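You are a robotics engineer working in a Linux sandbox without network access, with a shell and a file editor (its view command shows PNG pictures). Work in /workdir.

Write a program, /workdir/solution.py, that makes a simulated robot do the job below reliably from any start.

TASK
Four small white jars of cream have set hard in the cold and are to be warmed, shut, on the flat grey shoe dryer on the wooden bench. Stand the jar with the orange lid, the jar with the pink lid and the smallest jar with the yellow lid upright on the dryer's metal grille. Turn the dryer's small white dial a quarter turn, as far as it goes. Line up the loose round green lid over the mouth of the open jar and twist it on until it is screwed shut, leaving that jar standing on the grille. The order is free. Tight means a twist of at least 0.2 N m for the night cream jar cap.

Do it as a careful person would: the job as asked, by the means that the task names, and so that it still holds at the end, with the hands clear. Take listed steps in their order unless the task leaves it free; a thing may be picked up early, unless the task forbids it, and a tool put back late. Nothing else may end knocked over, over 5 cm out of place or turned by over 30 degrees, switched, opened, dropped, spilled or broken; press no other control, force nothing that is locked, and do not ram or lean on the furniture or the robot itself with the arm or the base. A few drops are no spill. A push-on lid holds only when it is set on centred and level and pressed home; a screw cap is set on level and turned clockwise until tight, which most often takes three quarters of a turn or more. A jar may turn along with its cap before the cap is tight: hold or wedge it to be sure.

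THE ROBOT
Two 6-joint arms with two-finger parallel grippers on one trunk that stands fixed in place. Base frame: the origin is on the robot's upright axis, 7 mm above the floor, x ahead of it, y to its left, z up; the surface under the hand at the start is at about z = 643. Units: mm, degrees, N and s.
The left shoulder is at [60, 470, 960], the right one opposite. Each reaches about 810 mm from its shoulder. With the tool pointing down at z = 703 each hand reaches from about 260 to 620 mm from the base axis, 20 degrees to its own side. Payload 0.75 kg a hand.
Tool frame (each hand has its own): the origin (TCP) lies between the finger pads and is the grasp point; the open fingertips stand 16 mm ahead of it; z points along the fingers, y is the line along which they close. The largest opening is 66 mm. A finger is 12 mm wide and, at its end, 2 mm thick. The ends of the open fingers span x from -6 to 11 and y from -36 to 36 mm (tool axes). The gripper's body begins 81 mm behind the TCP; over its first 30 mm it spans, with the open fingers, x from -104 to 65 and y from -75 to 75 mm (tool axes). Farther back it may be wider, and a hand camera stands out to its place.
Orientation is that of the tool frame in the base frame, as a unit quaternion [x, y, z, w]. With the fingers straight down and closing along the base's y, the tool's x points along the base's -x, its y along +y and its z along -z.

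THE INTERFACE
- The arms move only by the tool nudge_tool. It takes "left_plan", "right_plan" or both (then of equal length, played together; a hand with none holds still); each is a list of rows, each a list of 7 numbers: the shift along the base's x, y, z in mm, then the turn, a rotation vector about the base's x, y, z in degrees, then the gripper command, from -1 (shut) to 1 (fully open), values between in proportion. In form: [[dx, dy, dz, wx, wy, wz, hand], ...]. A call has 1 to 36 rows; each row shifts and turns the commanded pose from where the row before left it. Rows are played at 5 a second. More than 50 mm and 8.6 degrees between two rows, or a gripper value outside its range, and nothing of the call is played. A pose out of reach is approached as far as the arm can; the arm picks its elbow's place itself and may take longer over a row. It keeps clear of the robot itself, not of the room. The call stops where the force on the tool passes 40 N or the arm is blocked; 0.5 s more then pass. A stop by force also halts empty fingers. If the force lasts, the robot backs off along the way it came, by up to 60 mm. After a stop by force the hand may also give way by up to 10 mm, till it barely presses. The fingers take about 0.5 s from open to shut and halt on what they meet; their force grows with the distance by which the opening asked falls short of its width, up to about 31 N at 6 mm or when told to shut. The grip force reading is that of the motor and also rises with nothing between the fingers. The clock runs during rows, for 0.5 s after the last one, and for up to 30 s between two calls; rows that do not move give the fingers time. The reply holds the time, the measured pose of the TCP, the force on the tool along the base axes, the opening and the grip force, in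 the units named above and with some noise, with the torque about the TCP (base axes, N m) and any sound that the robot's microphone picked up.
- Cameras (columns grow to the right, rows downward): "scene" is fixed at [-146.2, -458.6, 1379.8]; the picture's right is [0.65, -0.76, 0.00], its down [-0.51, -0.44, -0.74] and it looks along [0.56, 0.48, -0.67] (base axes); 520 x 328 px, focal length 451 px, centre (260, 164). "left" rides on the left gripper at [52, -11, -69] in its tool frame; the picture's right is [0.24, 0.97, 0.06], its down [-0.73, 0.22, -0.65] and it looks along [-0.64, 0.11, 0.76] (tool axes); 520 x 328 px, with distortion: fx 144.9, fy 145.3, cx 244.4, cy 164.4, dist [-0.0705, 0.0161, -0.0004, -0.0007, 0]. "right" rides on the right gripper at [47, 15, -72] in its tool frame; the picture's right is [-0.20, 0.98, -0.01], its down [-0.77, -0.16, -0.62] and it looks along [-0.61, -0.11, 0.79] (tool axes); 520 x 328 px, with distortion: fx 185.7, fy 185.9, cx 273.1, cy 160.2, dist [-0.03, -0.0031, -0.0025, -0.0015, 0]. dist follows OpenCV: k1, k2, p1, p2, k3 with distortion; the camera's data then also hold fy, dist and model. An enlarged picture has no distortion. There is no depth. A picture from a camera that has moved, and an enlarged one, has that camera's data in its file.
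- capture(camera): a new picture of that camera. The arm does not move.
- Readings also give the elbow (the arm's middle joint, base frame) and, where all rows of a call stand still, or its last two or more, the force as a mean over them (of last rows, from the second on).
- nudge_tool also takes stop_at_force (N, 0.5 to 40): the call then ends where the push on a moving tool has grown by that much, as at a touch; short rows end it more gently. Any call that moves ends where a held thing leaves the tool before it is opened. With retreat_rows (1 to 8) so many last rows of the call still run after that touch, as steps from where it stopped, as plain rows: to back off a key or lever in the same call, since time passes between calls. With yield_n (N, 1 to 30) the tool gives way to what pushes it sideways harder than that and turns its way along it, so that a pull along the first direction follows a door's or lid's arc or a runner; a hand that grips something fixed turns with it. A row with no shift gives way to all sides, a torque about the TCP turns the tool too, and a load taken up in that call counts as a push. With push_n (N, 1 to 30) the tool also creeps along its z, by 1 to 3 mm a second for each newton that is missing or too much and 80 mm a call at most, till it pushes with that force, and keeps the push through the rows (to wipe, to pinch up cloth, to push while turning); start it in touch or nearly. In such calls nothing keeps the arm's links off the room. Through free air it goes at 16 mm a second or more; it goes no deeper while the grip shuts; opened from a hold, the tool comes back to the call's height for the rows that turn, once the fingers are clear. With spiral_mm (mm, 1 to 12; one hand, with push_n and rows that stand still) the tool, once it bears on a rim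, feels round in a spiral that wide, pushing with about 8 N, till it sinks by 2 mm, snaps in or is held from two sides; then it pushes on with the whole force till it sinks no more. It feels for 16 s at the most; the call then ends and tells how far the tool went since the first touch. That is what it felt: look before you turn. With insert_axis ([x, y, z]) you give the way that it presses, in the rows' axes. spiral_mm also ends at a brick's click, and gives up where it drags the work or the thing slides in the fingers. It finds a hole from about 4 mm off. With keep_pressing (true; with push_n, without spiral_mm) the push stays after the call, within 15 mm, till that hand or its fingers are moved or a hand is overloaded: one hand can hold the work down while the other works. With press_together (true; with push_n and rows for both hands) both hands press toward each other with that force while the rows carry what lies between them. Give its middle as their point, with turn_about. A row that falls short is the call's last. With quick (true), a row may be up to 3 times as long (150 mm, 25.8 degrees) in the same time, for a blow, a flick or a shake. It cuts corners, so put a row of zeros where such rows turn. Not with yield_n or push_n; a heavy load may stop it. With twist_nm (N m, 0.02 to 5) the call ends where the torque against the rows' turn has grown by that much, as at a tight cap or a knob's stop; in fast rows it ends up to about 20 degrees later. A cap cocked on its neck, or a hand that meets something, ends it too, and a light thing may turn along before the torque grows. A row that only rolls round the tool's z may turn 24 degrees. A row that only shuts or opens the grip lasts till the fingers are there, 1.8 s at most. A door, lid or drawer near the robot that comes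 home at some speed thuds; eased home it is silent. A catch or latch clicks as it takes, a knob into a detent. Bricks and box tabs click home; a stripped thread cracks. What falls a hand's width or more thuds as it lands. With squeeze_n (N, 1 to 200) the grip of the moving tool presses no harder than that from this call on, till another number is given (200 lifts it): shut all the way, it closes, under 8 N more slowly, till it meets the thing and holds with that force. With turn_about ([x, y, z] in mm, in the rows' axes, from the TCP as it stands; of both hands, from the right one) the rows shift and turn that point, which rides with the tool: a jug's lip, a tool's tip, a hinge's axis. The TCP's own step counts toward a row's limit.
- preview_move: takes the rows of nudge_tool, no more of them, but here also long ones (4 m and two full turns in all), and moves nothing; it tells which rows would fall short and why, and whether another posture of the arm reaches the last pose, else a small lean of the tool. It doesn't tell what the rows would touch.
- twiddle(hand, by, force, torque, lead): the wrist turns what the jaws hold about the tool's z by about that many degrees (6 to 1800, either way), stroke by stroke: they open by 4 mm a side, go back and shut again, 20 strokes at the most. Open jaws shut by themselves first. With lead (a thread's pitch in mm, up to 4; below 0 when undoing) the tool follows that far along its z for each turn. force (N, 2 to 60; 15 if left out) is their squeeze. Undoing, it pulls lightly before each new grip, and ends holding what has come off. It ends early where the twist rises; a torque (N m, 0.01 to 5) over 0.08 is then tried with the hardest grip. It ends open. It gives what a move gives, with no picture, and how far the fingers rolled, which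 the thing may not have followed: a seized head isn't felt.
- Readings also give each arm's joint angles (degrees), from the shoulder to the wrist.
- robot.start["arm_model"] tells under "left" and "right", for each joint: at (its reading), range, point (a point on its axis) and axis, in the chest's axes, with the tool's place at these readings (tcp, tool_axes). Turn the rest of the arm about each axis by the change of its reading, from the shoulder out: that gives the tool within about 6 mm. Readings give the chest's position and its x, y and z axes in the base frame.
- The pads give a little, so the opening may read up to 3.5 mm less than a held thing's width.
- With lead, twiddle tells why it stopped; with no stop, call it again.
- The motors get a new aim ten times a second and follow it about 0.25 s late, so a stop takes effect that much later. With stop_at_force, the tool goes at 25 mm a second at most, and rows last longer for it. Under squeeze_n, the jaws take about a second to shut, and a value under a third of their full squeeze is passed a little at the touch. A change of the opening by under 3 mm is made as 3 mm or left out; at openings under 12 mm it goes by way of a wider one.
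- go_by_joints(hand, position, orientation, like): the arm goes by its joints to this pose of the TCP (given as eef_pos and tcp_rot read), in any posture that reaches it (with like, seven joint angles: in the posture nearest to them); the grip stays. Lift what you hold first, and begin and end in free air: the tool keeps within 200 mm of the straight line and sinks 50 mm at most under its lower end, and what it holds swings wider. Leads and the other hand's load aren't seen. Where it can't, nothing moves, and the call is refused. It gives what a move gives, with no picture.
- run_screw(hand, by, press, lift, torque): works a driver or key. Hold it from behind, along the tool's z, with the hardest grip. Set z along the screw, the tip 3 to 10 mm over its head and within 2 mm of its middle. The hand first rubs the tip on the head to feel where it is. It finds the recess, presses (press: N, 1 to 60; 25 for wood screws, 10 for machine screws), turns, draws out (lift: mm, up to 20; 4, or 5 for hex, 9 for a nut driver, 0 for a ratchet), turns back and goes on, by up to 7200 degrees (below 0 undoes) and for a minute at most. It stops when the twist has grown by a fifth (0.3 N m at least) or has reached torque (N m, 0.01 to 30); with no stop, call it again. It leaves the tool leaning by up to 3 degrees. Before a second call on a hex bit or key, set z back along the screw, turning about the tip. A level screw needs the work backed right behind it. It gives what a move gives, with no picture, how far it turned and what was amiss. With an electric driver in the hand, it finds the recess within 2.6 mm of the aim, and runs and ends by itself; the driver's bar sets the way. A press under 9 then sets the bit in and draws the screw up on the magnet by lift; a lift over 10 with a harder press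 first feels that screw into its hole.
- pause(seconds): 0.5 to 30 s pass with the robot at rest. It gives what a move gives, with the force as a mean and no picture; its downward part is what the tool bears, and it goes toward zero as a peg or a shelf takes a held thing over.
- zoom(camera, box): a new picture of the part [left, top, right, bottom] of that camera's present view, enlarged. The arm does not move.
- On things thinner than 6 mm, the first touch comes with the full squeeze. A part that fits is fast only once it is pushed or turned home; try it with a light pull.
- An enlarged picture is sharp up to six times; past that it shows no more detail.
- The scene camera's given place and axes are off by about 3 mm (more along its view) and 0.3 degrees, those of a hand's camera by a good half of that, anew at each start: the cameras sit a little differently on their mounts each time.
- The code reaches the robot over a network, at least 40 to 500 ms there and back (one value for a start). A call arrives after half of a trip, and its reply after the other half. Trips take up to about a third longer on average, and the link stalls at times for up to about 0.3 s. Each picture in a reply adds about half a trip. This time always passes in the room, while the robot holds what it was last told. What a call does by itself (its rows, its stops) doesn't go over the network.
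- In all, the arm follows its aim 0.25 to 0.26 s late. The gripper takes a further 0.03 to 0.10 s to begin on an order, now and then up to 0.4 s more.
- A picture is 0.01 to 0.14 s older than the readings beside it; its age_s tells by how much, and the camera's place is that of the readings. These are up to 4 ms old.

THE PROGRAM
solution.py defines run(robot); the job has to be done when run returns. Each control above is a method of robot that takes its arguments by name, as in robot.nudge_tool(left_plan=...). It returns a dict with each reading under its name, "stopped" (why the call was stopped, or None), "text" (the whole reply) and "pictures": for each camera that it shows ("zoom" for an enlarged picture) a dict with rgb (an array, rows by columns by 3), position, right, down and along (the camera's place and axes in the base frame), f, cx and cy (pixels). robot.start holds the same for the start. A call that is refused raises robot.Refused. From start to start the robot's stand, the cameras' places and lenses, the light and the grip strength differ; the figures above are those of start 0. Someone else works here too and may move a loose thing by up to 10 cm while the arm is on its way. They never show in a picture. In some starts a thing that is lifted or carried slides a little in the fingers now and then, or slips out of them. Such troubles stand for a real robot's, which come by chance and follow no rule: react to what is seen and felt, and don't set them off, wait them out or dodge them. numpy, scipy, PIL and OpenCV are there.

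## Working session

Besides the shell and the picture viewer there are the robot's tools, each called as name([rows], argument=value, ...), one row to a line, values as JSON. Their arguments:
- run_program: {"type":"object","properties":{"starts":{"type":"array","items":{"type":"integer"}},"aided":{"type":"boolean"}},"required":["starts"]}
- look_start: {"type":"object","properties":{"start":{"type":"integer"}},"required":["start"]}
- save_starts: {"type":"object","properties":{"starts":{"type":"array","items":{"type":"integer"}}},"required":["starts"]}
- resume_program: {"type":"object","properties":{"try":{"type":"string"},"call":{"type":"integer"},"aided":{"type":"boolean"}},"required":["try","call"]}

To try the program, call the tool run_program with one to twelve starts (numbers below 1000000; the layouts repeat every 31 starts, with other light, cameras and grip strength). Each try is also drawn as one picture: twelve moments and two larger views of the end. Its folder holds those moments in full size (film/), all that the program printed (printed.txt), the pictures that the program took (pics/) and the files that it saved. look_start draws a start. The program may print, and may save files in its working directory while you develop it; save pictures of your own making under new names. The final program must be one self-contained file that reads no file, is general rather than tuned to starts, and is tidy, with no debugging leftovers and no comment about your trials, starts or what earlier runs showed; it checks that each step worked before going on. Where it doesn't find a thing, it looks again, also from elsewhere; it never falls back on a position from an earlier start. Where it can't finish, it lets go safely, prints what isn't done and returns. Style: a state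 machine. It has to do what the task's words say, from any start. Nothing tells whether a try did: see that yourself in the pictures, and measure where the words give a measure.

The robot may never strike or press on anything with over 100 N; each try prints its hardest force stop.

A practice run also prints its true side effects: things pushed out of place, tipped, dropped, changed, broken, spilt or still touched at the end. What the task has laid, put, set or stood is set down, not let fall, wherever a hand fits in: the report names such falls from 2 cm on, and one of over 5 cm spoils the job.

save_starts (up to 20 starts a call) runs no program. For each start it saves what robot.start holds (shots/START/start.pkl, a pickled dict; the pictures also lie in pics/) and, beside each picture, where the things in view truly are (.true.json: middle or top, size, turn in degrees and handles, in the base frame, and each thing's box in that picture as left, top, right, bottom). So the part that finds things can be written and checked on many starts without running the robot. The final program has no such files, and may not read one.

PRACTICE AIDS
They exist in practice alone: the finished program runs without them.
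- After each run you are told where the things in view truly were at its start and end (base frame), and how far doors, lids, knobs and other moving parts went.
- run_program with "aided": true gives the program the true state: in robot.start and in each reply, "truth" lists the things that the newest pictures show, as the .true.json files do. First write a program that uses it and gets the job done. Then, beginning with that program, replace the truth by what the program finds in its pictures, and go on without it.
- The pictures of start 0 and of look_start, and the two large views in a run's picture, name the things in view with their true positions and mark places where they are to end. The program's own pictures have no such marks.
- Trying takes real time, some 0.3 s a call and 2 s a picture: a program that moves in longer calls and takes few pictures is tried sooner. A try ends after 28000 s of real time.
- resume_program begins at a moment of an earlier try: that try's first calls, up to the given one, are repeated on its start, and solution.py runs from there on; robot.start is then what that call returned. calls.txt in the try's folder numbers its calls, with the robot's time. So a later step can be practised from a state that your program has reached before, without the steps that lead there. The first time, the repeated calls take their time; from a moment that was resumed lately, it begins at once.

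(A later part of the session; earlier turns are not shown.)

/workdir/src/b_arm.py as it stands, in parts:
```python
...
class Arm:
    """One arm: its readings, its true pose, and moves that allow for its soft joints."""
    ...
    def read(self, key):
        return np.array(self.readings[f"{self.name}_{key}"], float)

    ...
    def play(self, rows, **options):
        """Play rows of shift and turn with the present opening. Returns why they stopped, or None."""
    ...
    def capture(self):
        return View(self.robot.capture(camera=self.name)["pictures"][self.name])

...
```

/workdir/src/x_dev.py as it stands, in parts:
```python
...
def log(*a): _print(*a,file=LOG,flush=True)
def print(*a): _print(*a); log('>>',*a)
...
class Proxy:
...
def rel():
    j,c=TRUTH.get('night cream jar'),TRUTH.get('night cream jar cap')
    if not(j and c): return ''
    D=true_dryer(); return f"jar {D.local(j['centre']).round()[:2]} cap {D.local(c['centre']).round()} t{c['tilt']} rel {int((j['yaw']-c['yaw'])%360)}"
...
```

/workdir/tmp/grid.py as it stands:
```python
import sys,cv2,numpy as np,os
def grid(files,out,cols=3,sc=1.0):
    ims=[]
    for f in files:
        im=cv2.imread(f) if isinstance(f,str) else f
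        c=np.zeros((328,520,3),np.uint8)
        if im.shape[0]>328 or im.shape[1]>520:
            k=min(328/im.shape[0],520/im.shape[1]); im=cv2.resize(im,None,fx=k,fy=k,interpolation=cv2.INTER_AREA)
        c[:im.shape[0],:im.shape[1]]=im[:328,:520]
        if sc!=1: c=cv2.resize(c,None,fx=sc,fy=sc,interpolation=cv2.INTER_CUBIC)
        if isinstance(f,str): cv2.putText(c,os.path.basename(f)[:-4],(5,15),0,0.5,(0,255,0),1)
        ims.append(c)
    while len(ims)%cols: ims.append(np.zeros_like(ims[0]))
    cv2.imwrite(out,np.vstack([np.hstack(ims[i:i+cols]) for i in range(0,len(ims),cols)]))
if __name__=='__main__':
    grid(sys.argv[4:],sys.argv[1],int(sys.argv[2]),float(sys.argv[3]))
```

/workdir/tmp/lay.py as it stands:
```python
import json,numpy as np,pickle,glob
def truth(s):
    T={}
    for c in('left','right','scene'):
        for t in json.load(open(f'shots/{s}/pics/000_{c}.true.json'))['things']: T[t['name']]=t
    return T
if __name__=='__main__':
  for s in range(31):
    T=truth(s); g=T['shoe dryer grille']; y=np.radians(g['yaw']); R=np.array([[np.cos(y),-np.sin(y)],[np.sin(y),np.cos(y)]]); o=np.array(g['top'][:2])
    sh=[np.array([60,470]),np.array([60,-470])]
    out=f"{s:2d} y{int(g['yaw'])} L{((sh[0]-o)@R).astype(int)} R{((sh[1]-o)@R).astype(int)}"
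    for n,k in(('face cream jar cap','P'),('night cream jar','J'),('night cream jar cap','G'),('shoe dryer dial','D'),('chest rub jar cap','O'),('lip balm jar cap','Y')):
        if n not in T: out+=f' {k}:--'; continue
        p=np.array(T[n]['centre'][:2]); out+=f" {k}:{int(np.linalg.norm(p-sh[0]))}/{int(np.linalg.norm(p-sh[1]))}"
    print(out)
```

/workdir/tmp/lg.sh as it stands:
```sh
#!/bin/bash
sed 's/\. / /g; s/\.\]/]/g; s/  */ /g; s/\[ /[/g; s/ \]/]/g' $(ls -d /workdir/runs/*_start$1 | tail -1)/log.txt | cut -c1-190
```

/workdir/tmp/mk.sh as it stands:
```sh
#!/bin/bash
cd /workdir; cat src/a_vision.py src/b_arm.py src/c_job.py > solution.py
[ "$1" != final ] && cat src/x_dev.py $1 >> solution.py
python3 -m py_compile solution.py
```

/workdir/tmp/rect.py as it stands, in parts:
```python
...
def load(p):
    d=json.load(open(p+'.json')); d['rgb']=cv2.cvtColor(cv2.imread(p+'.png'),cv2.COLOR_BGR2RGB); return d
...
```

View /workdir/start0/pics/000_scene.png

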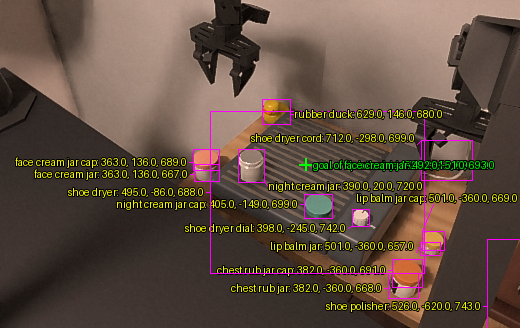

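```bash
cd /workdir && cat > tmp/show.py <<'E'
import sys,pickle,cv2,glob
sys.path.insert(0,'tmp')
from grid import grid
tag=sys.argv[1]; ims=[]
for d in sys.argv[2:]:
    for e in pickle.load(open(d+'/data.pkl','rb')):
        if tag=='all' or e['tag']==tag: ims.append(e['pic']['rgb'][...,::-1].copy())
print(len(ims)); grid(ims[:12],'tmp/g.png',3)
E
python3 tmp/show.py all runs/017_start2; python3 - <<'E'
import pickle
for e in pickle.load(open('/workdir/runs/017_start2/data.pkl','rb')): print(e['tag'],e['pic']['rgb'].shape,e['pic']['f'].round(),e['pic']['position'].round())
E
cat tmp/e2.py tmp/e3.py; sed -n 28,62p runs/017_start2/calls.txt | cut -c1-200
```

```text
4
spot (328, 520, 3) 582.0 [ 214. -632.  787.]
spot (327, 520, 3) 330.0 [-144.  -87.  191.]
dial (327, 520, 3) 358.0 [ 225. -127.  176.]
dial (327, 520, 3) 374.0 [ 229. -129.  179.]
def rec(arm,tag,n=2):
    M=[arm.read('moment')];F=[arm.read('force')]
    for _ in range(n):
        arm.readings.update(arm.robot.pause(seconds=0.5)); M.append(arm.read('moment')); F.append(arm.read('force'))
    M=np.mean(M,0);F=np.mean(F,0)
    q=arm.chain.inverse(arm.read_pose(),arm.joints()); qa=arm.chain.inverse(arm.aim,q)
    P=arm.pose(); T={t['name']:t for t in arm.readings['truth']}
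    j=T['night cream jar']; c=T['night cream jar cap']
    log(tag,'p',P.p-O,'F',F.round(),'tw %.2f'%(-M@arm.read_pose().R[:,2]),'dq6 %.2f'%(qa-q)[5],'w',arm.read('width'),'jar',(j['centre']-O).astype(int)[:2],int(j['yaw']),'cap',(c['centre']-O).astype(int),'t',c['tilt'],'rel',int((j['yaw']-c['yaw'])%360))
def run(robot):
    global D,O
    rd=dict(robot.start); arms={h:Arm(robot,h,rd) for h in('left','right')}
    T={t['name']:t for t in robot.start['truth']}
    g=T['shoe dryer grille']; D=Pose(g['top'],rot([0,0,g['yaw']]))
    arm=min(arms.values(),key=lambda a:np.linalg.norm(a.chain.shoulder-D.p))
    L=np.array(T['night cream jar cap']['centre']); J=np.array(T['night cream jar']['centre']); G=D.p[2]; O=np.r_[J[:2],G]
    p=D.apply([20,-80,100]); y=azim(arm,p); go(arm,down(p,y)); calib(robot,arm); register(robot,arm,D,True)
    y=azim(arm,L)
    go(arm,down(np.r_[L[:2],G+40],y)); register(robot,arm,D)
    go(arm,down(np.r_[L[:2],G+32],y))
    go(arm,down(np.r_[L[:2],G+17.5],y),step=6)
    arm.set_grip(SHUT,5); Hz=arm.pose().p[2]-G
    go(arm,down(np.r_[L[:2],G+95],y))
    x=held(robot,arm,np.array([0,0,Hz-12.5])); log(Hz)
    cap=Pose([x[0],x[1],x[2]+12.5],np.eye(3))     # bottom centre in tool
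    y=azim(arm,J); y0=y+140*(1 if arm.name=='left' else 1)
    def at(p,yaw,tilt=0):
        R=rot([0,0,yaw])@DOWN; e=R[:,1]
        return Pose(p,rot(np.cross(UP,e)*tilt)@R)@cap.inv()
    R=rot([0,0,y0])@DOWN; e=R[:,1]; t=R[:,0]
    go(arm,at(O+[0,0,80],y+70)); go(arm,at(O+[0,0,70],y0)); register(robot,arm,D)
    rim=O+[0,0,54]+2.5*t
    go(arm,at(rim+6*e+UP*9,y0,12)); rec(arm,'over',0)
    go(arm,at(rim+6*e+UP*1.5,y0,12),step=3); rec(arm,'hook',0); scene_zoom(robot,J+[0,0,15])
    arm.glide(at(rim-3*e+UP*1.5,y0,12),step=1.5); rec(arm,'drag',0); scene_zoom(robot,J+[0,0,15])
    arm.glide(at(rim-6*e-UP*3.5,y0,0),turn_step=2); rec(arm,'level',0); scene_zoom(robot,J+[0,0,15])
    arm.brace(); c=(arm.pose()@cap).p
    def here(yaw): return at(np.r_[c[:2],(arm.pose()@cap).p[2]],yaw)
    for f in (3,8,12): arm.bear([here(y0)],f); rec(arm,f'set{f}',0)
    yaw=y0
    for i in range(10):
        arm.bear([here(yaw-6*k) for k in range(1,6)],14); yaw-=30; rec(arm,'turn')
    scene_zoom(robot,J+[0,0,15])
    arm.bear([arm.pose()],0.1); arm.set_grip(OPEN,5)
    T={t['name']:t for t in rd['truth']}; c=np.array(T['night cream jar cap']['centre'])
    cap=Pose([3.4,0,17.5],np.eye(3)); b=c-[0,0,6.25]
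    go(arm,at(b+UP*20,yaw)); yaw=y0-20; arm.glide(at(b+UP*20,yaw-140)); go(arm,at(b+UP*20,yaw)); go(arm,at(b+UP*2,yaw)); go(arm,at(b,yaw))
    arm.brace(); arm.set_grip(SHUT,5)
    for f in (14,18,22,26,30):
        arm.bear([here(yaw)],f); rec(arm,f'press{f}',0)
        for i in range(4):
            arm.bear([here(yaw-3*k) for k in range(1,5)],f); yaw-=12; rec(arm,'turn')
    arm.bear([arm.pose()],0.1); arm.set_grip(OPEN,5)
    arm.glide(arm.pose().moved([0,0,50])); rec(arm,'up',0)
    scene_zoom(robot,J+[0,0,15])
def rec(arm,tag,n=2):
    M=[arm.read('moment')];F=[arm.read('force')]
    for _ in range(n):
        arm.readings.update(arm.robot.pause(seconds=0.5)); M.append(arm.read('moment')); F.append(arm.read('force'))
    M=np.mean(M,0);F=np.mean(F,0)
    q=arm.chain.inverse(arm.read_pose(),arm.joints()); qa=arm.chain.inverse(arm.aim,q)
    P=arm.pose(); T={t['name']:t for t in arm.readings['truth']}
    j=T['night cream jar']; c=T['night cream jar cap']
    log(tag,'p',P.p-O,'F',F.round(),'tw %.2f'%(-M@arm.read_pose().R[:,2]),'dq6 %.2f'%(qa-q)[5],'w',arm.read('width'),'jar',(j['centre']-O).astype(int)[:2],int(j['yaw']),'cap',(c['centre']-O).astype(int),'t',c['tilt'],'rel',int((j['yaw']-c['yaw'])%360))
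def run(robot):
    global D,O
    rd=dict(robot.start); arms={h:Arm(robot,h,rd) for h in('left','right')}
    T={t['name']:t for t in robot.start['truth']}
    g=T['shoe dryer grille']; D=Pose(g['top'],rot([0,0,g['yaw']]))
    arm=min(arms.values(),key=lambda a:np.linalg.norm(a.chain.shoulder-D.p))
    L=np.array(T['night cream jar cap']['centre']); J=np.array(T['night cream jar']['centre']); G=D.p[2]; O=np.r_[J[:2],G]
    p=D.apply([20,-80,100]); y=azim(arm,p); go(arm,down(p,y)); calib(robot,arm); register(robot,arm,D,True)
    y=azim(arm,L)
    go(arm,down(np.r_[L[:2],G+40],y)); register(robot,arm,D)
    go(arm,down(np.r_[L[:2],G+32],y))
    go(arm,down(np.r_[L[:2],G+17.5],y),step=6)
    arm.set_grip(SHUT,5); Hz=arm.pose().p[2]-G
    go(arm,down(np.r_[L[:2],G+95],y))
    x=held(robot,arm,np.array([0,0,Hz-12.5])); log(Hz)
    cap=Pose([x[0],x[1],x[2]+12.5],np.eye(3))     # bottom centre in tool
    y=azim(arm,J); y0=y+140*(1 if arm.name=='left' else 1)
    def at(p,yaw,tilt=0):
        R=rot([0,0,yaw])@DOWN; e=R[:,1]
        return Pose(p,rot(np.cross(UP,e)*tilt)@R)@cap.inv()
    R=rot([0,0,y0])@DOWN; e=R[:,1]; t=R[:,0]
    go(arm,at(O+[0,0,80],y+70)); go(arm,at(O+[0,0,70],y0)); register(robot,arm,D)
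    rim=O+[0,0,54]-2.5*t
    go(arm,at(rim+6*e+UP*9,y0,12)); rec(arm,'over',0)
    go(arm,at(rim+6*e+UP*1.5,y0,12),step=3); rec(arm,'hook',0); scene_zoom(robot,J+[0,0,15])
    arm.glide(at(rim-3*e+UP*1.5,y0,12),step=1.5); rec(arm,'drag',0); scene_zoom(robot,J+[0,0,15])
    arm.glide(at(rim-6*e-UP*3.5,y0,0),turn_step=2); rec(arm,'level',0); scene_zoom(robot,J+[0,0,15])
    arm.brace(); c=(arm.pose()@cap).p
    def here(yaw): return at(np.r_[c[:2],(arm.pose()@cap).p[2]],yaw)
    for f in (3,8,12): arm.bear([here(y0)],f); rec(arm,f'set{f}',0)
    yaw=y0
    for i in range(10):
        arm.bear([here(yaw-6*k) for k in range(1,6)],14); yaw-=30; i>6 and rec(arm,'turn',0)
    scene_zoom(robot,J+[0,0,15])
    arm.bear([arm.pose()],0.1); arm.set_grip(OPEN,5)
    T={t['name']:t for t in rd['truth']}; c=np.array(T['night cream jar cap']['centre'])
    cap=Pose([3.4,0,16+12.5],np.eye(3)); b=c-[0,0,6.25]
    go(arm,at(b+UP*15,yaw)); arm.set_grip(2*46/66-1); yaw=y0-20; arm.glide(at(b+UP*15,yaw-140)); go(arm,at(b+UP*15,yaw)); go(arm,at(b+UP*2,yaw))
    arm.brace()
    for f in (3,6,12): arm.bear([here(yaw)],f); rec(arm,f'set{f}',0)
    for f in (20,26,30,33):
        arm.bear([here(yaw)],f); rec(arm,f'press{f}',0)
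        for i in range(4):
            r=arm.bear([here(yaw-3*k) for k in range(1,6)],f); yaw-=15; rec(arm,'turn',0)
            if r['stopped']: log(r['stopped'])
    for tw in (0.2,0.25,0.3,0.35):
        arm.bear([arm.pose()],33); yaw=math.degrees(math.atan2(-arm.pose().R[1,0],-arm.pose().R[0,0]))
        r=arm.bear([here(yaw-3*k) for k in range(1,6)],33,twist_nm=tw); rec(arm,f'tw{tw}',0); log(r['stopped'])
    arm.bear([arm.pose()],0.1)
    arm.glide(arm.pose().moved([0,0,50])); rec(arm,'up',0)
    scene_zoom(robot,J+[0,0,15])
28 31.6 s nudge_tool
29 32.6 s nudge_tool
30 34.6 s nudge_tool
31 35.8 s nudge_tool
32 36.0 s zoom
33 37.5 s nudge_tool
34 40.4 s nudge_tool
35 43.3 s nudge_tool
36 43.5 s capture
37 43.8 s zoom
38 44.0 s zoom
39 45.6 s nudge_tool
40 46.7 s nudge_tool
41 47.7 s nudge_tool
42 48.6 s nudge_tool
43 49.5 s nudge_tool
44 50.3 s nudge_tool
45 51.2 s nudge_tool
46 52.1 s nudge_tool
47 53.1 s nudge_tool
48 54.2 s nudge_tool
49 55.0 s nudge_tool
50 55.9 s nudge_tool
51 56.8 s nudge_tool
52 58.9 s nudge_tool
53 60.7 s nudge_tool
54 61.7 s nudge_tool
55 63.0 s nudge_tool
56 64.2 s nudge_tool
57 66.5 s nudge_tool
58 69.2 s nudge_tool
59 69.5 s zoom
60 71.8 s nudge_tool
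61 73.0 s nudge_tool
62 75.9 s nudge_tool
```

View /workdir/tmp/g.png

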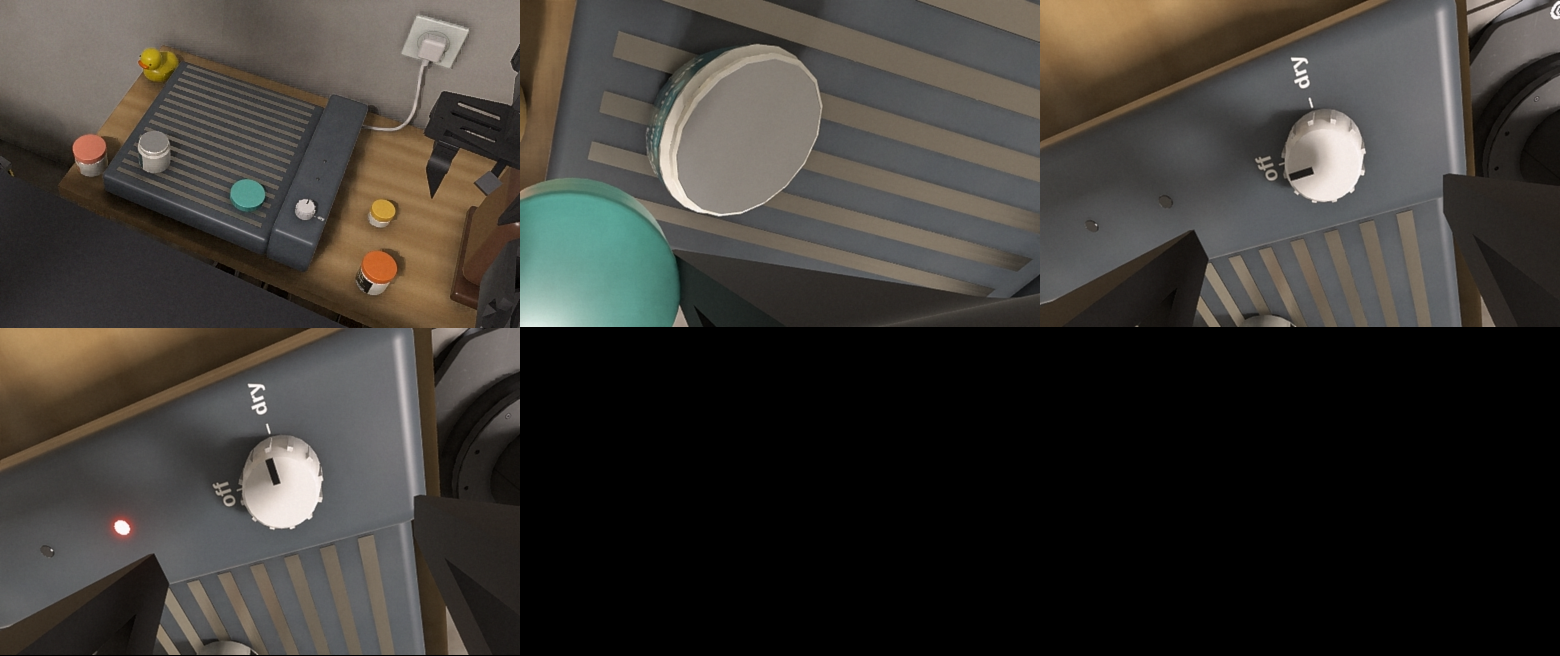

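```bash
cd /workdir && cat > tmp/e5.py <<'E'
def run(robot):
    global JOB
    robot=Proxy(robot); rd=dict(robot.start)
    log(list(rd.keys())); log(rd['text'][:1500])
    if 'arm_model' not in rd:
        S=pickle.load(open('/workdir/shots/2/start.pkl','rb')); rd['arm_model']=S['arm_model']; rd['pictures']=S['pictures']
    if 'right' not in rd['pictures']: rd['pictures']=robot.capture(camera='right')['pictures']
    arm=Arm(robot,'right',rd); arm.opening=0.0
    def rec(tag): log(tag,arm.read('eef_pos'),'F',arm.read('force').round(),'w',arm.read('width'),'g',arm.read('grip_force'),rel())
    rec('start')
    for i in range(16):
        s=arm.play([[0,0,-2,0,0,0]]+[[0]*6]*3); rec(i)
        if s: break
E
bash tmp/mk.sh tmp/e5.py
```

```text
(no output)
```

resume_program(try="017_start2", call=53, aided=true)

```text
start 2: the program ran to its end; ended at 84 s after 17 calls; force stops 0; side effects: jar is still touched; cap of jar is still touched; picture: runs/018_start2/film.png
truly, at the start (base frame, mm): chest rub jar middle [361.0, -437.0, 668.0], turned -160.0 degrees; shoe dryer grille top [480.0, -119.0, 692.0], turned -89.0 degrees; lip balm jar middle [481.0, -418.0, 657.0], turned -178.0 degrees; face cream jar middle [358.0, 75.0, 667.0], turned -175.0 degrees; shoe dryer dial middle [374.0, -307.0, 741.0], turned to 0.0 degrees (shut 0.0, open 90.0); night cream jar middle [384.0, -41.0, 719.0], turned -179.0 degrees; face cream jar cap middle [358.0, 75.0, 689.0], turned -175.0 degrees; chest rub jar cap middle [361.0, -437.0, 691.0], turned -160.0 degrees; lip balm jar cap middle [481.0, -418.0, 669.0], turned -178.0 degrees; shoe polisher switch middle [399.0, -591.0, 732.0], slid to -0.0 (shut 0.0, open 12.0); shoe dryer plug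 middle [709.0, -394.0, 842.0], turned -89.0 degrees; shoe dryer middle [481.0, -154.0, 687.0], turned -89.0 degrees; night cream jar cap middle [387.0, -211.0, 698.0], turned -179.0 degrees; shoe polisher middle [478.0, -690.0, 742.0], turned -89.0 degrees; rubber duck middle [619.0, 78.0, 680.0], turned 157.0 degrees; shoe dryer cord middle [684.0, -379.0, 698.0]
truly, at the end (base frame, mm): shoe dryer grille top [480.0, -119.0, 692.0], turned -89.0 degrees; lip balm jar middle [481.0, -418.0, 657.0], turned -178.0 degrees; face cream jar middle [358.0, 75.0, 667.0], turned -175.0 degrees; shoe dryer dial middle [374.0, -307.0, 741.0], turned to 0.0 degrees (shut 0.0, open 90.0); night cream jar middle [386.0, -34.0, 719.0], turned 178.0 degrees; night cream jar cap middle [387.0, -29.0, 748.0], turned -9.0 degrees; face cream jar cap middle [358.0, 75.0, 689.0], turned -175.0 degrees; shoe dryer middle [481.0, -154.0, 687.0], turned -89.0 degrees; rubber duck middle [619.0, 78.0, 680.0], turned 157.0 degrees; lip balm jar cap middle [481.0, -418.0, 669.0], turned -178.0 degrees; chest rub jar cap middle [361.0, -437.0, 691.0], turned -160.0 degrees
truly, parts that move: shoe dryer dial turns from 0 (shut) to 90 (open) degrees: 0 at the start, 0 to 0 on the way, 0 at the end; shoe polisher switch slides from 0 (shut) to 12 (open) mm: -0 at the start, -0 to -0 on the way, -0 at the end; polisher brush turns from 0 (shut) to 360 (open) degrees: -0 at the start, -0 to -0 on the way, -0 at the end
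```

```bash
cd /workdir && bash tmp/lg.sh 2 | head -60; ls runs/018_start2 runs/018_start2/pics runs/018_start2/film
```

```text
['stopped', 'text', 't', 'left_eef_pos', 'left_tcp_rot', 'left_force', 'left_moment', 'left_width', 'left_grip_force', 'left_joint angles', 'left_elbow', 'right_eef_pos', 'right_tcp_rot', 'r
t: 60.7
left_eef_pos: [290.6, 470.4, 992.8]
left_tcp_rot: [-0.002, 1.0, 0.0, 0.006]
left_force: [1.3, 1.4, -9.6]
left_moment: [0.12, -0.4, -0.07]
left_width: 66.1
left_grip_force: 0.0
left_joint angles: [-0.1, -23.3, 0.0, 126.1, 0.0, 76.6, 0.2]
left_elbow: [-4.0, 470.1, 1259.1]
right_eef_pos: [380.3, -38.8, 761.3]
right_tcp_rot: [0.967, 0.252, 0.041, 0.02]
right_force: [-9.9, -17.2, 8.3]
right_moment: [0.33, -0.03, 0.05]
right_width: 55.4
right_grip_force: 22.0
right_joint angles: [55.2, 50.0, 0.0, 69.3, -5.6, 58.7, -151.2]
right_elbow: [213.1, -250.1, 1106.9]
right joints allow a turn about the tool's z of: [320.0, -20.0]
chest position: [0.0, -0.0, 960.1]
chest axes: [[1.0, 0.0, 0.0], [0.0, 1.0, 0.0], [0.0, 0.0, 1.0]]
start [380.3 -38.8 761.3] F [-10 -17 8] w 55.4 g 22.0 jar [-82 -97] cap [-85 -96 62] t3 rel 189
0 [379.9 -38.6 759.9] F [-9 -15 10] w 55.4 g 21.8 jar [-82 -97] cap [-85 -96 60] t2 rel 189
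1 [380.1 -37.7 759.2] F [-3 -8 10] w 55.4 g 22.2 jar [-82 -96] cap [-85 -96 60] t2 rel 189
2 [380.2 -37.5 759.2] F [-9 -15 12] w 55.4 g 21.6 jar [-82 -96] cap [-86 -95 60] t2 rel 189
3 [380.8 -37 759.1] F [-9 -16 13] w 55.4 g 21.9 jar [-82 -96] cap [-86 -95 60] t3 rel 189
4 [381 -36.6 759] F [-9 -16 16] w 55.4 g 21.8 jar [-82 -96] cap [-87 -95 59] t3 rel 188
5 [381.5 -35.8 756.2] F [-7 -13 14] w 55.7 g 22.2 jar [-83 -96] cap [-88 -93 58] t7 rel 188
6 [381.9 -35.4 756.2] F [-10 -16 16] w 55.7 g 22.4 jar [-83 -96] cap [-88 -93 58] t7 rel 188
7 [382.1 -35.1 756] F [-8 -13 17] w 55.7 g 21.7 jar [-84 -95] cap [-88 -93 58] t7 rel 188
8 [381.7 -35.2 750.9] F [-8 -13 14] w 56.0 g 22.4 jar [-84 -95] cap [-89 -93 56] t15 rel 186
9 [381.8 -35 750.9] F [-5 -10 16] w 56.0 g 21.9 jar [-84 -95] cap [-89 -93 56] t15 rel 186
10 [382 -34.9 750.9] F [-10 -16 18] w 56.0 g 22.0 jar [-84 -95] cap [-89 -93 56] t15 rel 186
11 [382.3 -34.1 750.8] F [-11 -16 21] w 56.0 g 21.9 jar [-85 -95] cap [-90 -92 56] t15 rel 187
12 [382.6 -33.6 750.7] F [-10 -13 21] w 56.0 g 22.3 jar [-85 -95] cap [-90 -92 56] t15 rel 187
13 [383.4 -32.9 750.8] F [-12 -18 24] w 56.0 g 22.4 jar [-86 -94] cap [-91 -91 56] t15 rel 187
14 [384 -32.2 750.8] F [-12 -19 26] w 56.0 g 21.6 jar [-86 -94] cap [-92 -91 56] t15 rel 187
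15 [384.2 -31.5 750.6] F [-8 -13 25] w 56.0 g 21.8 jar [-87 -93] cap [-92 -91 56] t15 rel 187
runs/018_start2:
calls.txt
film
film.png
log.txt
pics
printed.txt
solution.py

runs/018_start2/film:
00_0s.png
01_7s.png
02_17s.png
03_25s.png
04_30s.png
05_43s.png
06_49s.png
07_61s.png
08_67s.png
09_73s.png
10_84s.png
11_84s.png

runs/018_start2/pics:
065_right.json
065_right.png
```

```bash
cd /workdir && python3 tmp/grid.py tmp/g.png 2 1.5 runs/018_start2/pics/065_right.png runs/018_start2/film/08_67s.png; grep -h "grip" runs/01[1-4]_start5/*.txt | head -3; sed 's/\. / /g; s/  */ /g' runs/013_start5/log.txt | cut -c1-170 | head -40
```

```text
go [466.1 534.8 808 ] first [-5.9 -0.9 -1.2] left [-0.4 0.8 -0.5] [0.2 0.2 0.1] dt 4.6
mount [-3.1 1.6 -1.1]
register 244 18 [-0.9 -0.5 -1.3] [ 0.1 -0.7 -1.7]
go [504 474 748.] first [-1.6 3.2 1.7] left [0.8 0.2 0.5] [ 0 -0.3 -0.2] dt 2.3
register 136 12 [-0.4 -0 0.1] [0.1 0.1 0.2]
go [504 474 740.] first [-1.3 0.6 3.6] left [0.2 0.3 0.8] [ 0.2 0 -0.3] dt 4.6
go [504 474 725.5] first [-2.5 -1 -0.5] left [ 0.3 -0.7 -0.5] [-0.1 0.1 0.3] dt 0.7
go [504 474 803.] first [ 1.5 0.2 -2.7] left [-0.3 0.5 -1.1] [0.2 0.1 0.1] dt 0.8
held [ 2.5 0 5.5 0.5 -0.7] 0.7916666666666666
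16.78497311569572
go [387 599.5 806 ] first [ 2.4 -0.9 4 ] left [ 0.1 0.6 -1.1] [-0.2 0.4 0.1] dt 2.3
go [384.7 597.8 796 ] first [ 0.4 -0.1 2.3] left [-0.7 -0.5 -0.7] [ 0.1 -0.1 0.2] dt 0.8
register 43 5 [1.1 1.1 0.1] [-0 0.3 -0.2]
go [383.9 587.8 788.6] first [2 0.7 2.4] left [ 0.7 0.4 -0.2] [-0.1 -0 -0 ] dt 3.8
over p [-2.4 -8.8 80.5] F [3 1 2.] tw -0.09 dq6 1.32 w 55.2 jar [0 0] -137 cap [ 1 -8 70] t 11 rel 200
go [383.9 587.8 781.1] first [-1.3 0.3 0.4] left [-0.5 0.3 -0.1] [-0 0 0.1] dt 0.8
hook p [-3.6 -8.9 73.1] F [4 1 7.] tw 0.07 dq6 1.39 w 55.2 jar [0 0] -137 cap [ 0 -8 63] t 11 rel 200
drag p [-1.8 -2.2 71 ] F [-13 -4 3.] tw -0.08 dq6 0.29 w 55.2 jar [0 0] -137 cap [ 1 -1 61] t 11 rel 200
level p [ 1.1 7.4 67.9] F [-12 -6 3.] tw -0.08 dq6 -0.24 w 55.2 jar [3 5] -138 cap [ 3 6 57] t 0 rel 198
set3 p [-0.9 6.9 65.6] F [-7 -3 3.] tw -0.05 dq6 -0.40 w 55.2 jar [1 6] -138 cap [ 1 6 55] t 1 rel 198
set8 p [-1.2 7.1 65.1] F [-12 -4 13.] tw 0.09 dq6 -0.45 w 55.2 jar [1 6] -138 cap [ 1 6 55] t 1 rel 198
set12 p [-1.2 7.1 64.8] F [ 3 1 17.] tw -0.05 dq6 -0.45 w 55.2 jar [1 6] -138 cap [ 1 6 55] t 1 rel 198
turn p [-1 7.7 64.3] F [-2 -1 18.] tw 0.03 dq6 -0.53 w 55.2 jar [0 6] -138 cap [ 1 6 54] t 0 rel 228
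turn p [ 0.1 8.4 64.1] F [-9 -5 15.] tw 0.01 dq6 -0.02 w 55.2 jar [0 6] -138 cap [ 1 6 54] t 0 rel 259
turn p [ 0.9 8.5 63.6] F [-3 -2 16.] tw 0.05 dq6 -0.47 w 55.2 jar [0 6] -139 cap [ 0 6 54] t 0 rel 287
turn p [ 1.9 7.9 63 ] F [-9 -4 18.] tw 0.17 dq6 -0.62 w 55.2 jar [0 6] -139 cap [ 0 6 53] t 0 rel 317
turn p [ 2.7 7 62.6] F [-1 -2 22.] tw -0.00 dq6 0.26 w 55.2 jar [0 6] -139 cap [ 0 6 53] t 0 rel 348
turn p [ 2.6 6.3 62.4] F [-3 -2 20.] tw 0.12 dq6 -0.48 w 55.2 jar [0 7] -140 cap [ 0 7 53] t 0 rel 16
turn p [ 2.8 5.4 62 ] F [-4 -1 20.] tw 0.10 dq6 -0.89 w 55.2 jar [1 7] -140 cap [ 1 7 52] t 0 rel 46
turn p [ 1.7 5 61.3] F [ 6 3 20.] tw 0.10 dq6 -0.55 w 55.2 jar [1 7] -140 cap [ 1 7 52] t 0 rel 76
turn p [ 2.5 5 61 ] F [10 3 20.] tw 0.17 dq6 -1.08 w 55.2 jar [3 7] -154 cap [ 3 7 52] t 0 rel 92
turn p [ 2 5.4 60.8] F [10 4 19.] tw 0.14 dq6 -0.94 w 55.2 jar [4 7] 176 cap [ 4 7 52] t 0 rel 91
go [388.4 601.8 791.2] first [ 2.2 2.5 -1.4] left [-0.4 -0.3 -0.8] [0.1 0.1 0.1] dt 1.5
go [388.3 606.1 791.2] first [2.6 0.8 1.5] left [-0.7 0.4 -1 ] [-0 0.4 0.3] dt 1.6
go [388.3 606.1 773.2] first [ 0.2 -0.8 2.9] left [-0.5 0.7 -1.1] [0.1 0.1 0.4] dt 1.5
go [388.3 606.1 771.2] first [ 1.2 -0.3 0.4] left [0.4 0.5 0.2] [ 0.3 -0.1 -0.4] dt 0.7
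press14 p [ 0.9 9.6 63.1] F [-0 1 13.] tw -0.11 dq6 0.11 w 54.9 jar [4 7] 176 cap [ 4 7 52] t 0 rel 91
turn p [ 0.3 9.8 62.7] F [ 4 3 18.] tw 0.08 dq6 -0.53 w 54.9 jar [2 7] 165 cap [ 2 7 52] t 0 rel 92
turn p [ 0.4 9.7 62.7] F [ 5 2 19.] tw 0.10 dq6 -0.41 w 54.9 jar [2 7] 153 cap [ 2 7 52] t 0 rel 92
turn p [ 0.4 9.7 62.6] F [-1 1 19.] tw 0.11 dq6 -0.10 w 54.9 jar [1 6] 141 cap [ 1 6 52] t 0 rel 92
```

View /workdir/tmp/g.png

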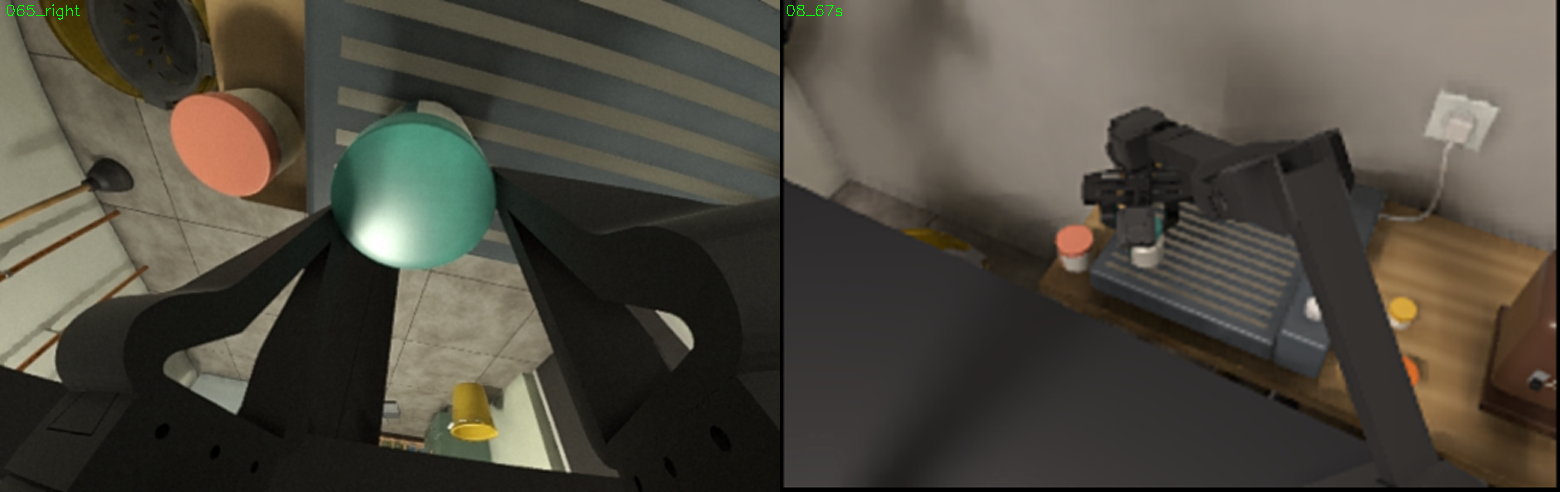

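```bash
cd /workdir && python3 tmp/lay.py | sed 's/  */ /g; s/\[ /[/g'
```

```text
 0 y-85 L[-556 -384] R[379 -466] P:450/677 J:558/590 G:708/471 D:790/406 O:890/340 Y:939/454
 1 y-83 L[-549 -366] R[383 -481] P:428/677 J:542/603 G:695/485 D:778/421 O:885/377 Y:919/485
 2 y-89 L[-596 -409] R[343 -426] P:494/621 J:605/537 G:755/417 D:838/353 O:955/302 Y:982/424
 3 y-86 L[-580 -324] R[357 -389] P:438/616 J:549/528 G:707/397 D:793/327 O:895/271 Y:935/370
 4 y-93 L[-554 -445] R[384 -396] P:485/636 J:589/553 G:733/420 D:811/348 O:907/293 Y:952/377
 5 y-47 L[-209 -421] R[477 -1062] P:315/1165 J:350/1115 G:444/1043 D:503/997 O:597/956 Y:647/1061
 6 y-129 L[-385 -958] R[344 -366] P:873/595 J:916/504 G:986/372 D:1023/303 O:1088/247 Y:1163/343
 7 y-91 L[-673 -575] R[266 -559] P:673/647 J:763/578 G:902/497 D:976/457 O:1071/429 Y:1137/551
 8 y-130 L[-339 -1009] R[380 -405] P:-- J:950/554 G:1010/424 D:1042/354 O:1098/288 Y:1185/395
 9 y-93 L[-705 -552] R[233 -503] P:674/581 J:774/516 G:915/431 D:992/395 O:1088/390 Y:1140/484
10 y-88 L[-668 -556] R[270 -589] P:644/664 J:748/607 G:888/526 D:962/486 O:1065/456 Y:1120/577
11 y-89 L[-714 -579] R[225 -596] P:694/639 J:797/586 G:938/518 D:1013/486 O:-- Y:--
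12 y-129 L[-329 -929] R[401 -337] P:837/639 J:871/539 G:933/394 D:967/313 O:1021/245 Y:1111/347
13 y-40 L[-157 -431] R[446 -1151] P:323/1224 J:345/1181 G:416/1114 D:467/1072 O:548/1042 Y:621/1143
14 y-84 L[-588 -330] R[346 -428] P:450/625 J:560/539 G:718/420 D:805/357 O:906/318 Y:953/424
15 y-96 L[-760 -603] R[174 -505] P:746/535 J:848/483 G:991/420 D:1066/396 O:1152/394 Y:1204/504
16 y-139 L[-294 -1158] R[322 -449] P:-- J:1085/536 G:1132/424 D:1154/366 O:-- Y:--
17 y-87 L[-786 -469] R[152 -518] P:699/541 J:799/484 G:952/427 D:1034/408 O:1141/408 Y:1181/531
18 y-95 L[-604 -410] R[331 -328] P:500/569 J:611/473 G:763/336 D:845/264 O:958/216 Y:997/312
19 y-96 L[-675 -613] R[259 -515] P:700/608 J:790/540 G:925/454 D:998/413 O:1102/392 Y:--
20 y-89 L[-716 -487] R[223 -503] P:641/578 J:748/509 G:897/430 D:977/395 O:1067/389 Y:--
21 y-94 L[-588 -451] R[348 -385] P:525/605 J:621/517 G:767/388 D:846/321 O:934/260 Y:984/366
22 y-131 L[-458 -1087] R[250 -471] P:1014/571 J:1062/500 G:1134/408 D:1172/368 O:1223/340 Y:1303/447
23 y-130 L[-383 -986] R[336 -382] P:887/592 J:941/505 G:1010/378 D:1045/311 O:1095/251 Y:1194/365
24 y-86 L[-550 -350] R[386 -416] P:426/653 J:535/566 G:689/437 D:773/366 O:872/293 Y:915/425
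25 y-88 L[-618 -380] R[320 -413] P:495/592 J:609/512 G:763/392 D:846/331 O:958/276 Y:991/403
26 y-88 L[-565 -429] R[374 -462] P:485/662 J:590/584 G:735/465 D:815/400 O:907/349 Y:949/449
27 y-130 L[-381 -975] R[338 -371] P:888/592 J:930/500 G:999/372 D:1035/304 O:1077/244 Y:1186/369
28 y-86 L[-565 -354] R[372 -420] P:442/643 J:549/556 G:705/430 D:790/363 O:905/312 Y:929/421
29 y-90 L[-613 -405] R[327 -406] P:521/598 J:617/510 G:769/390 D:852/328 O:961/291 Y:984/401
30 y-90 L[-561 -445] R[379 -446] P:492/652 J:596/577 G:740/454 D:819/389 O:914/339 Y:978/439
```

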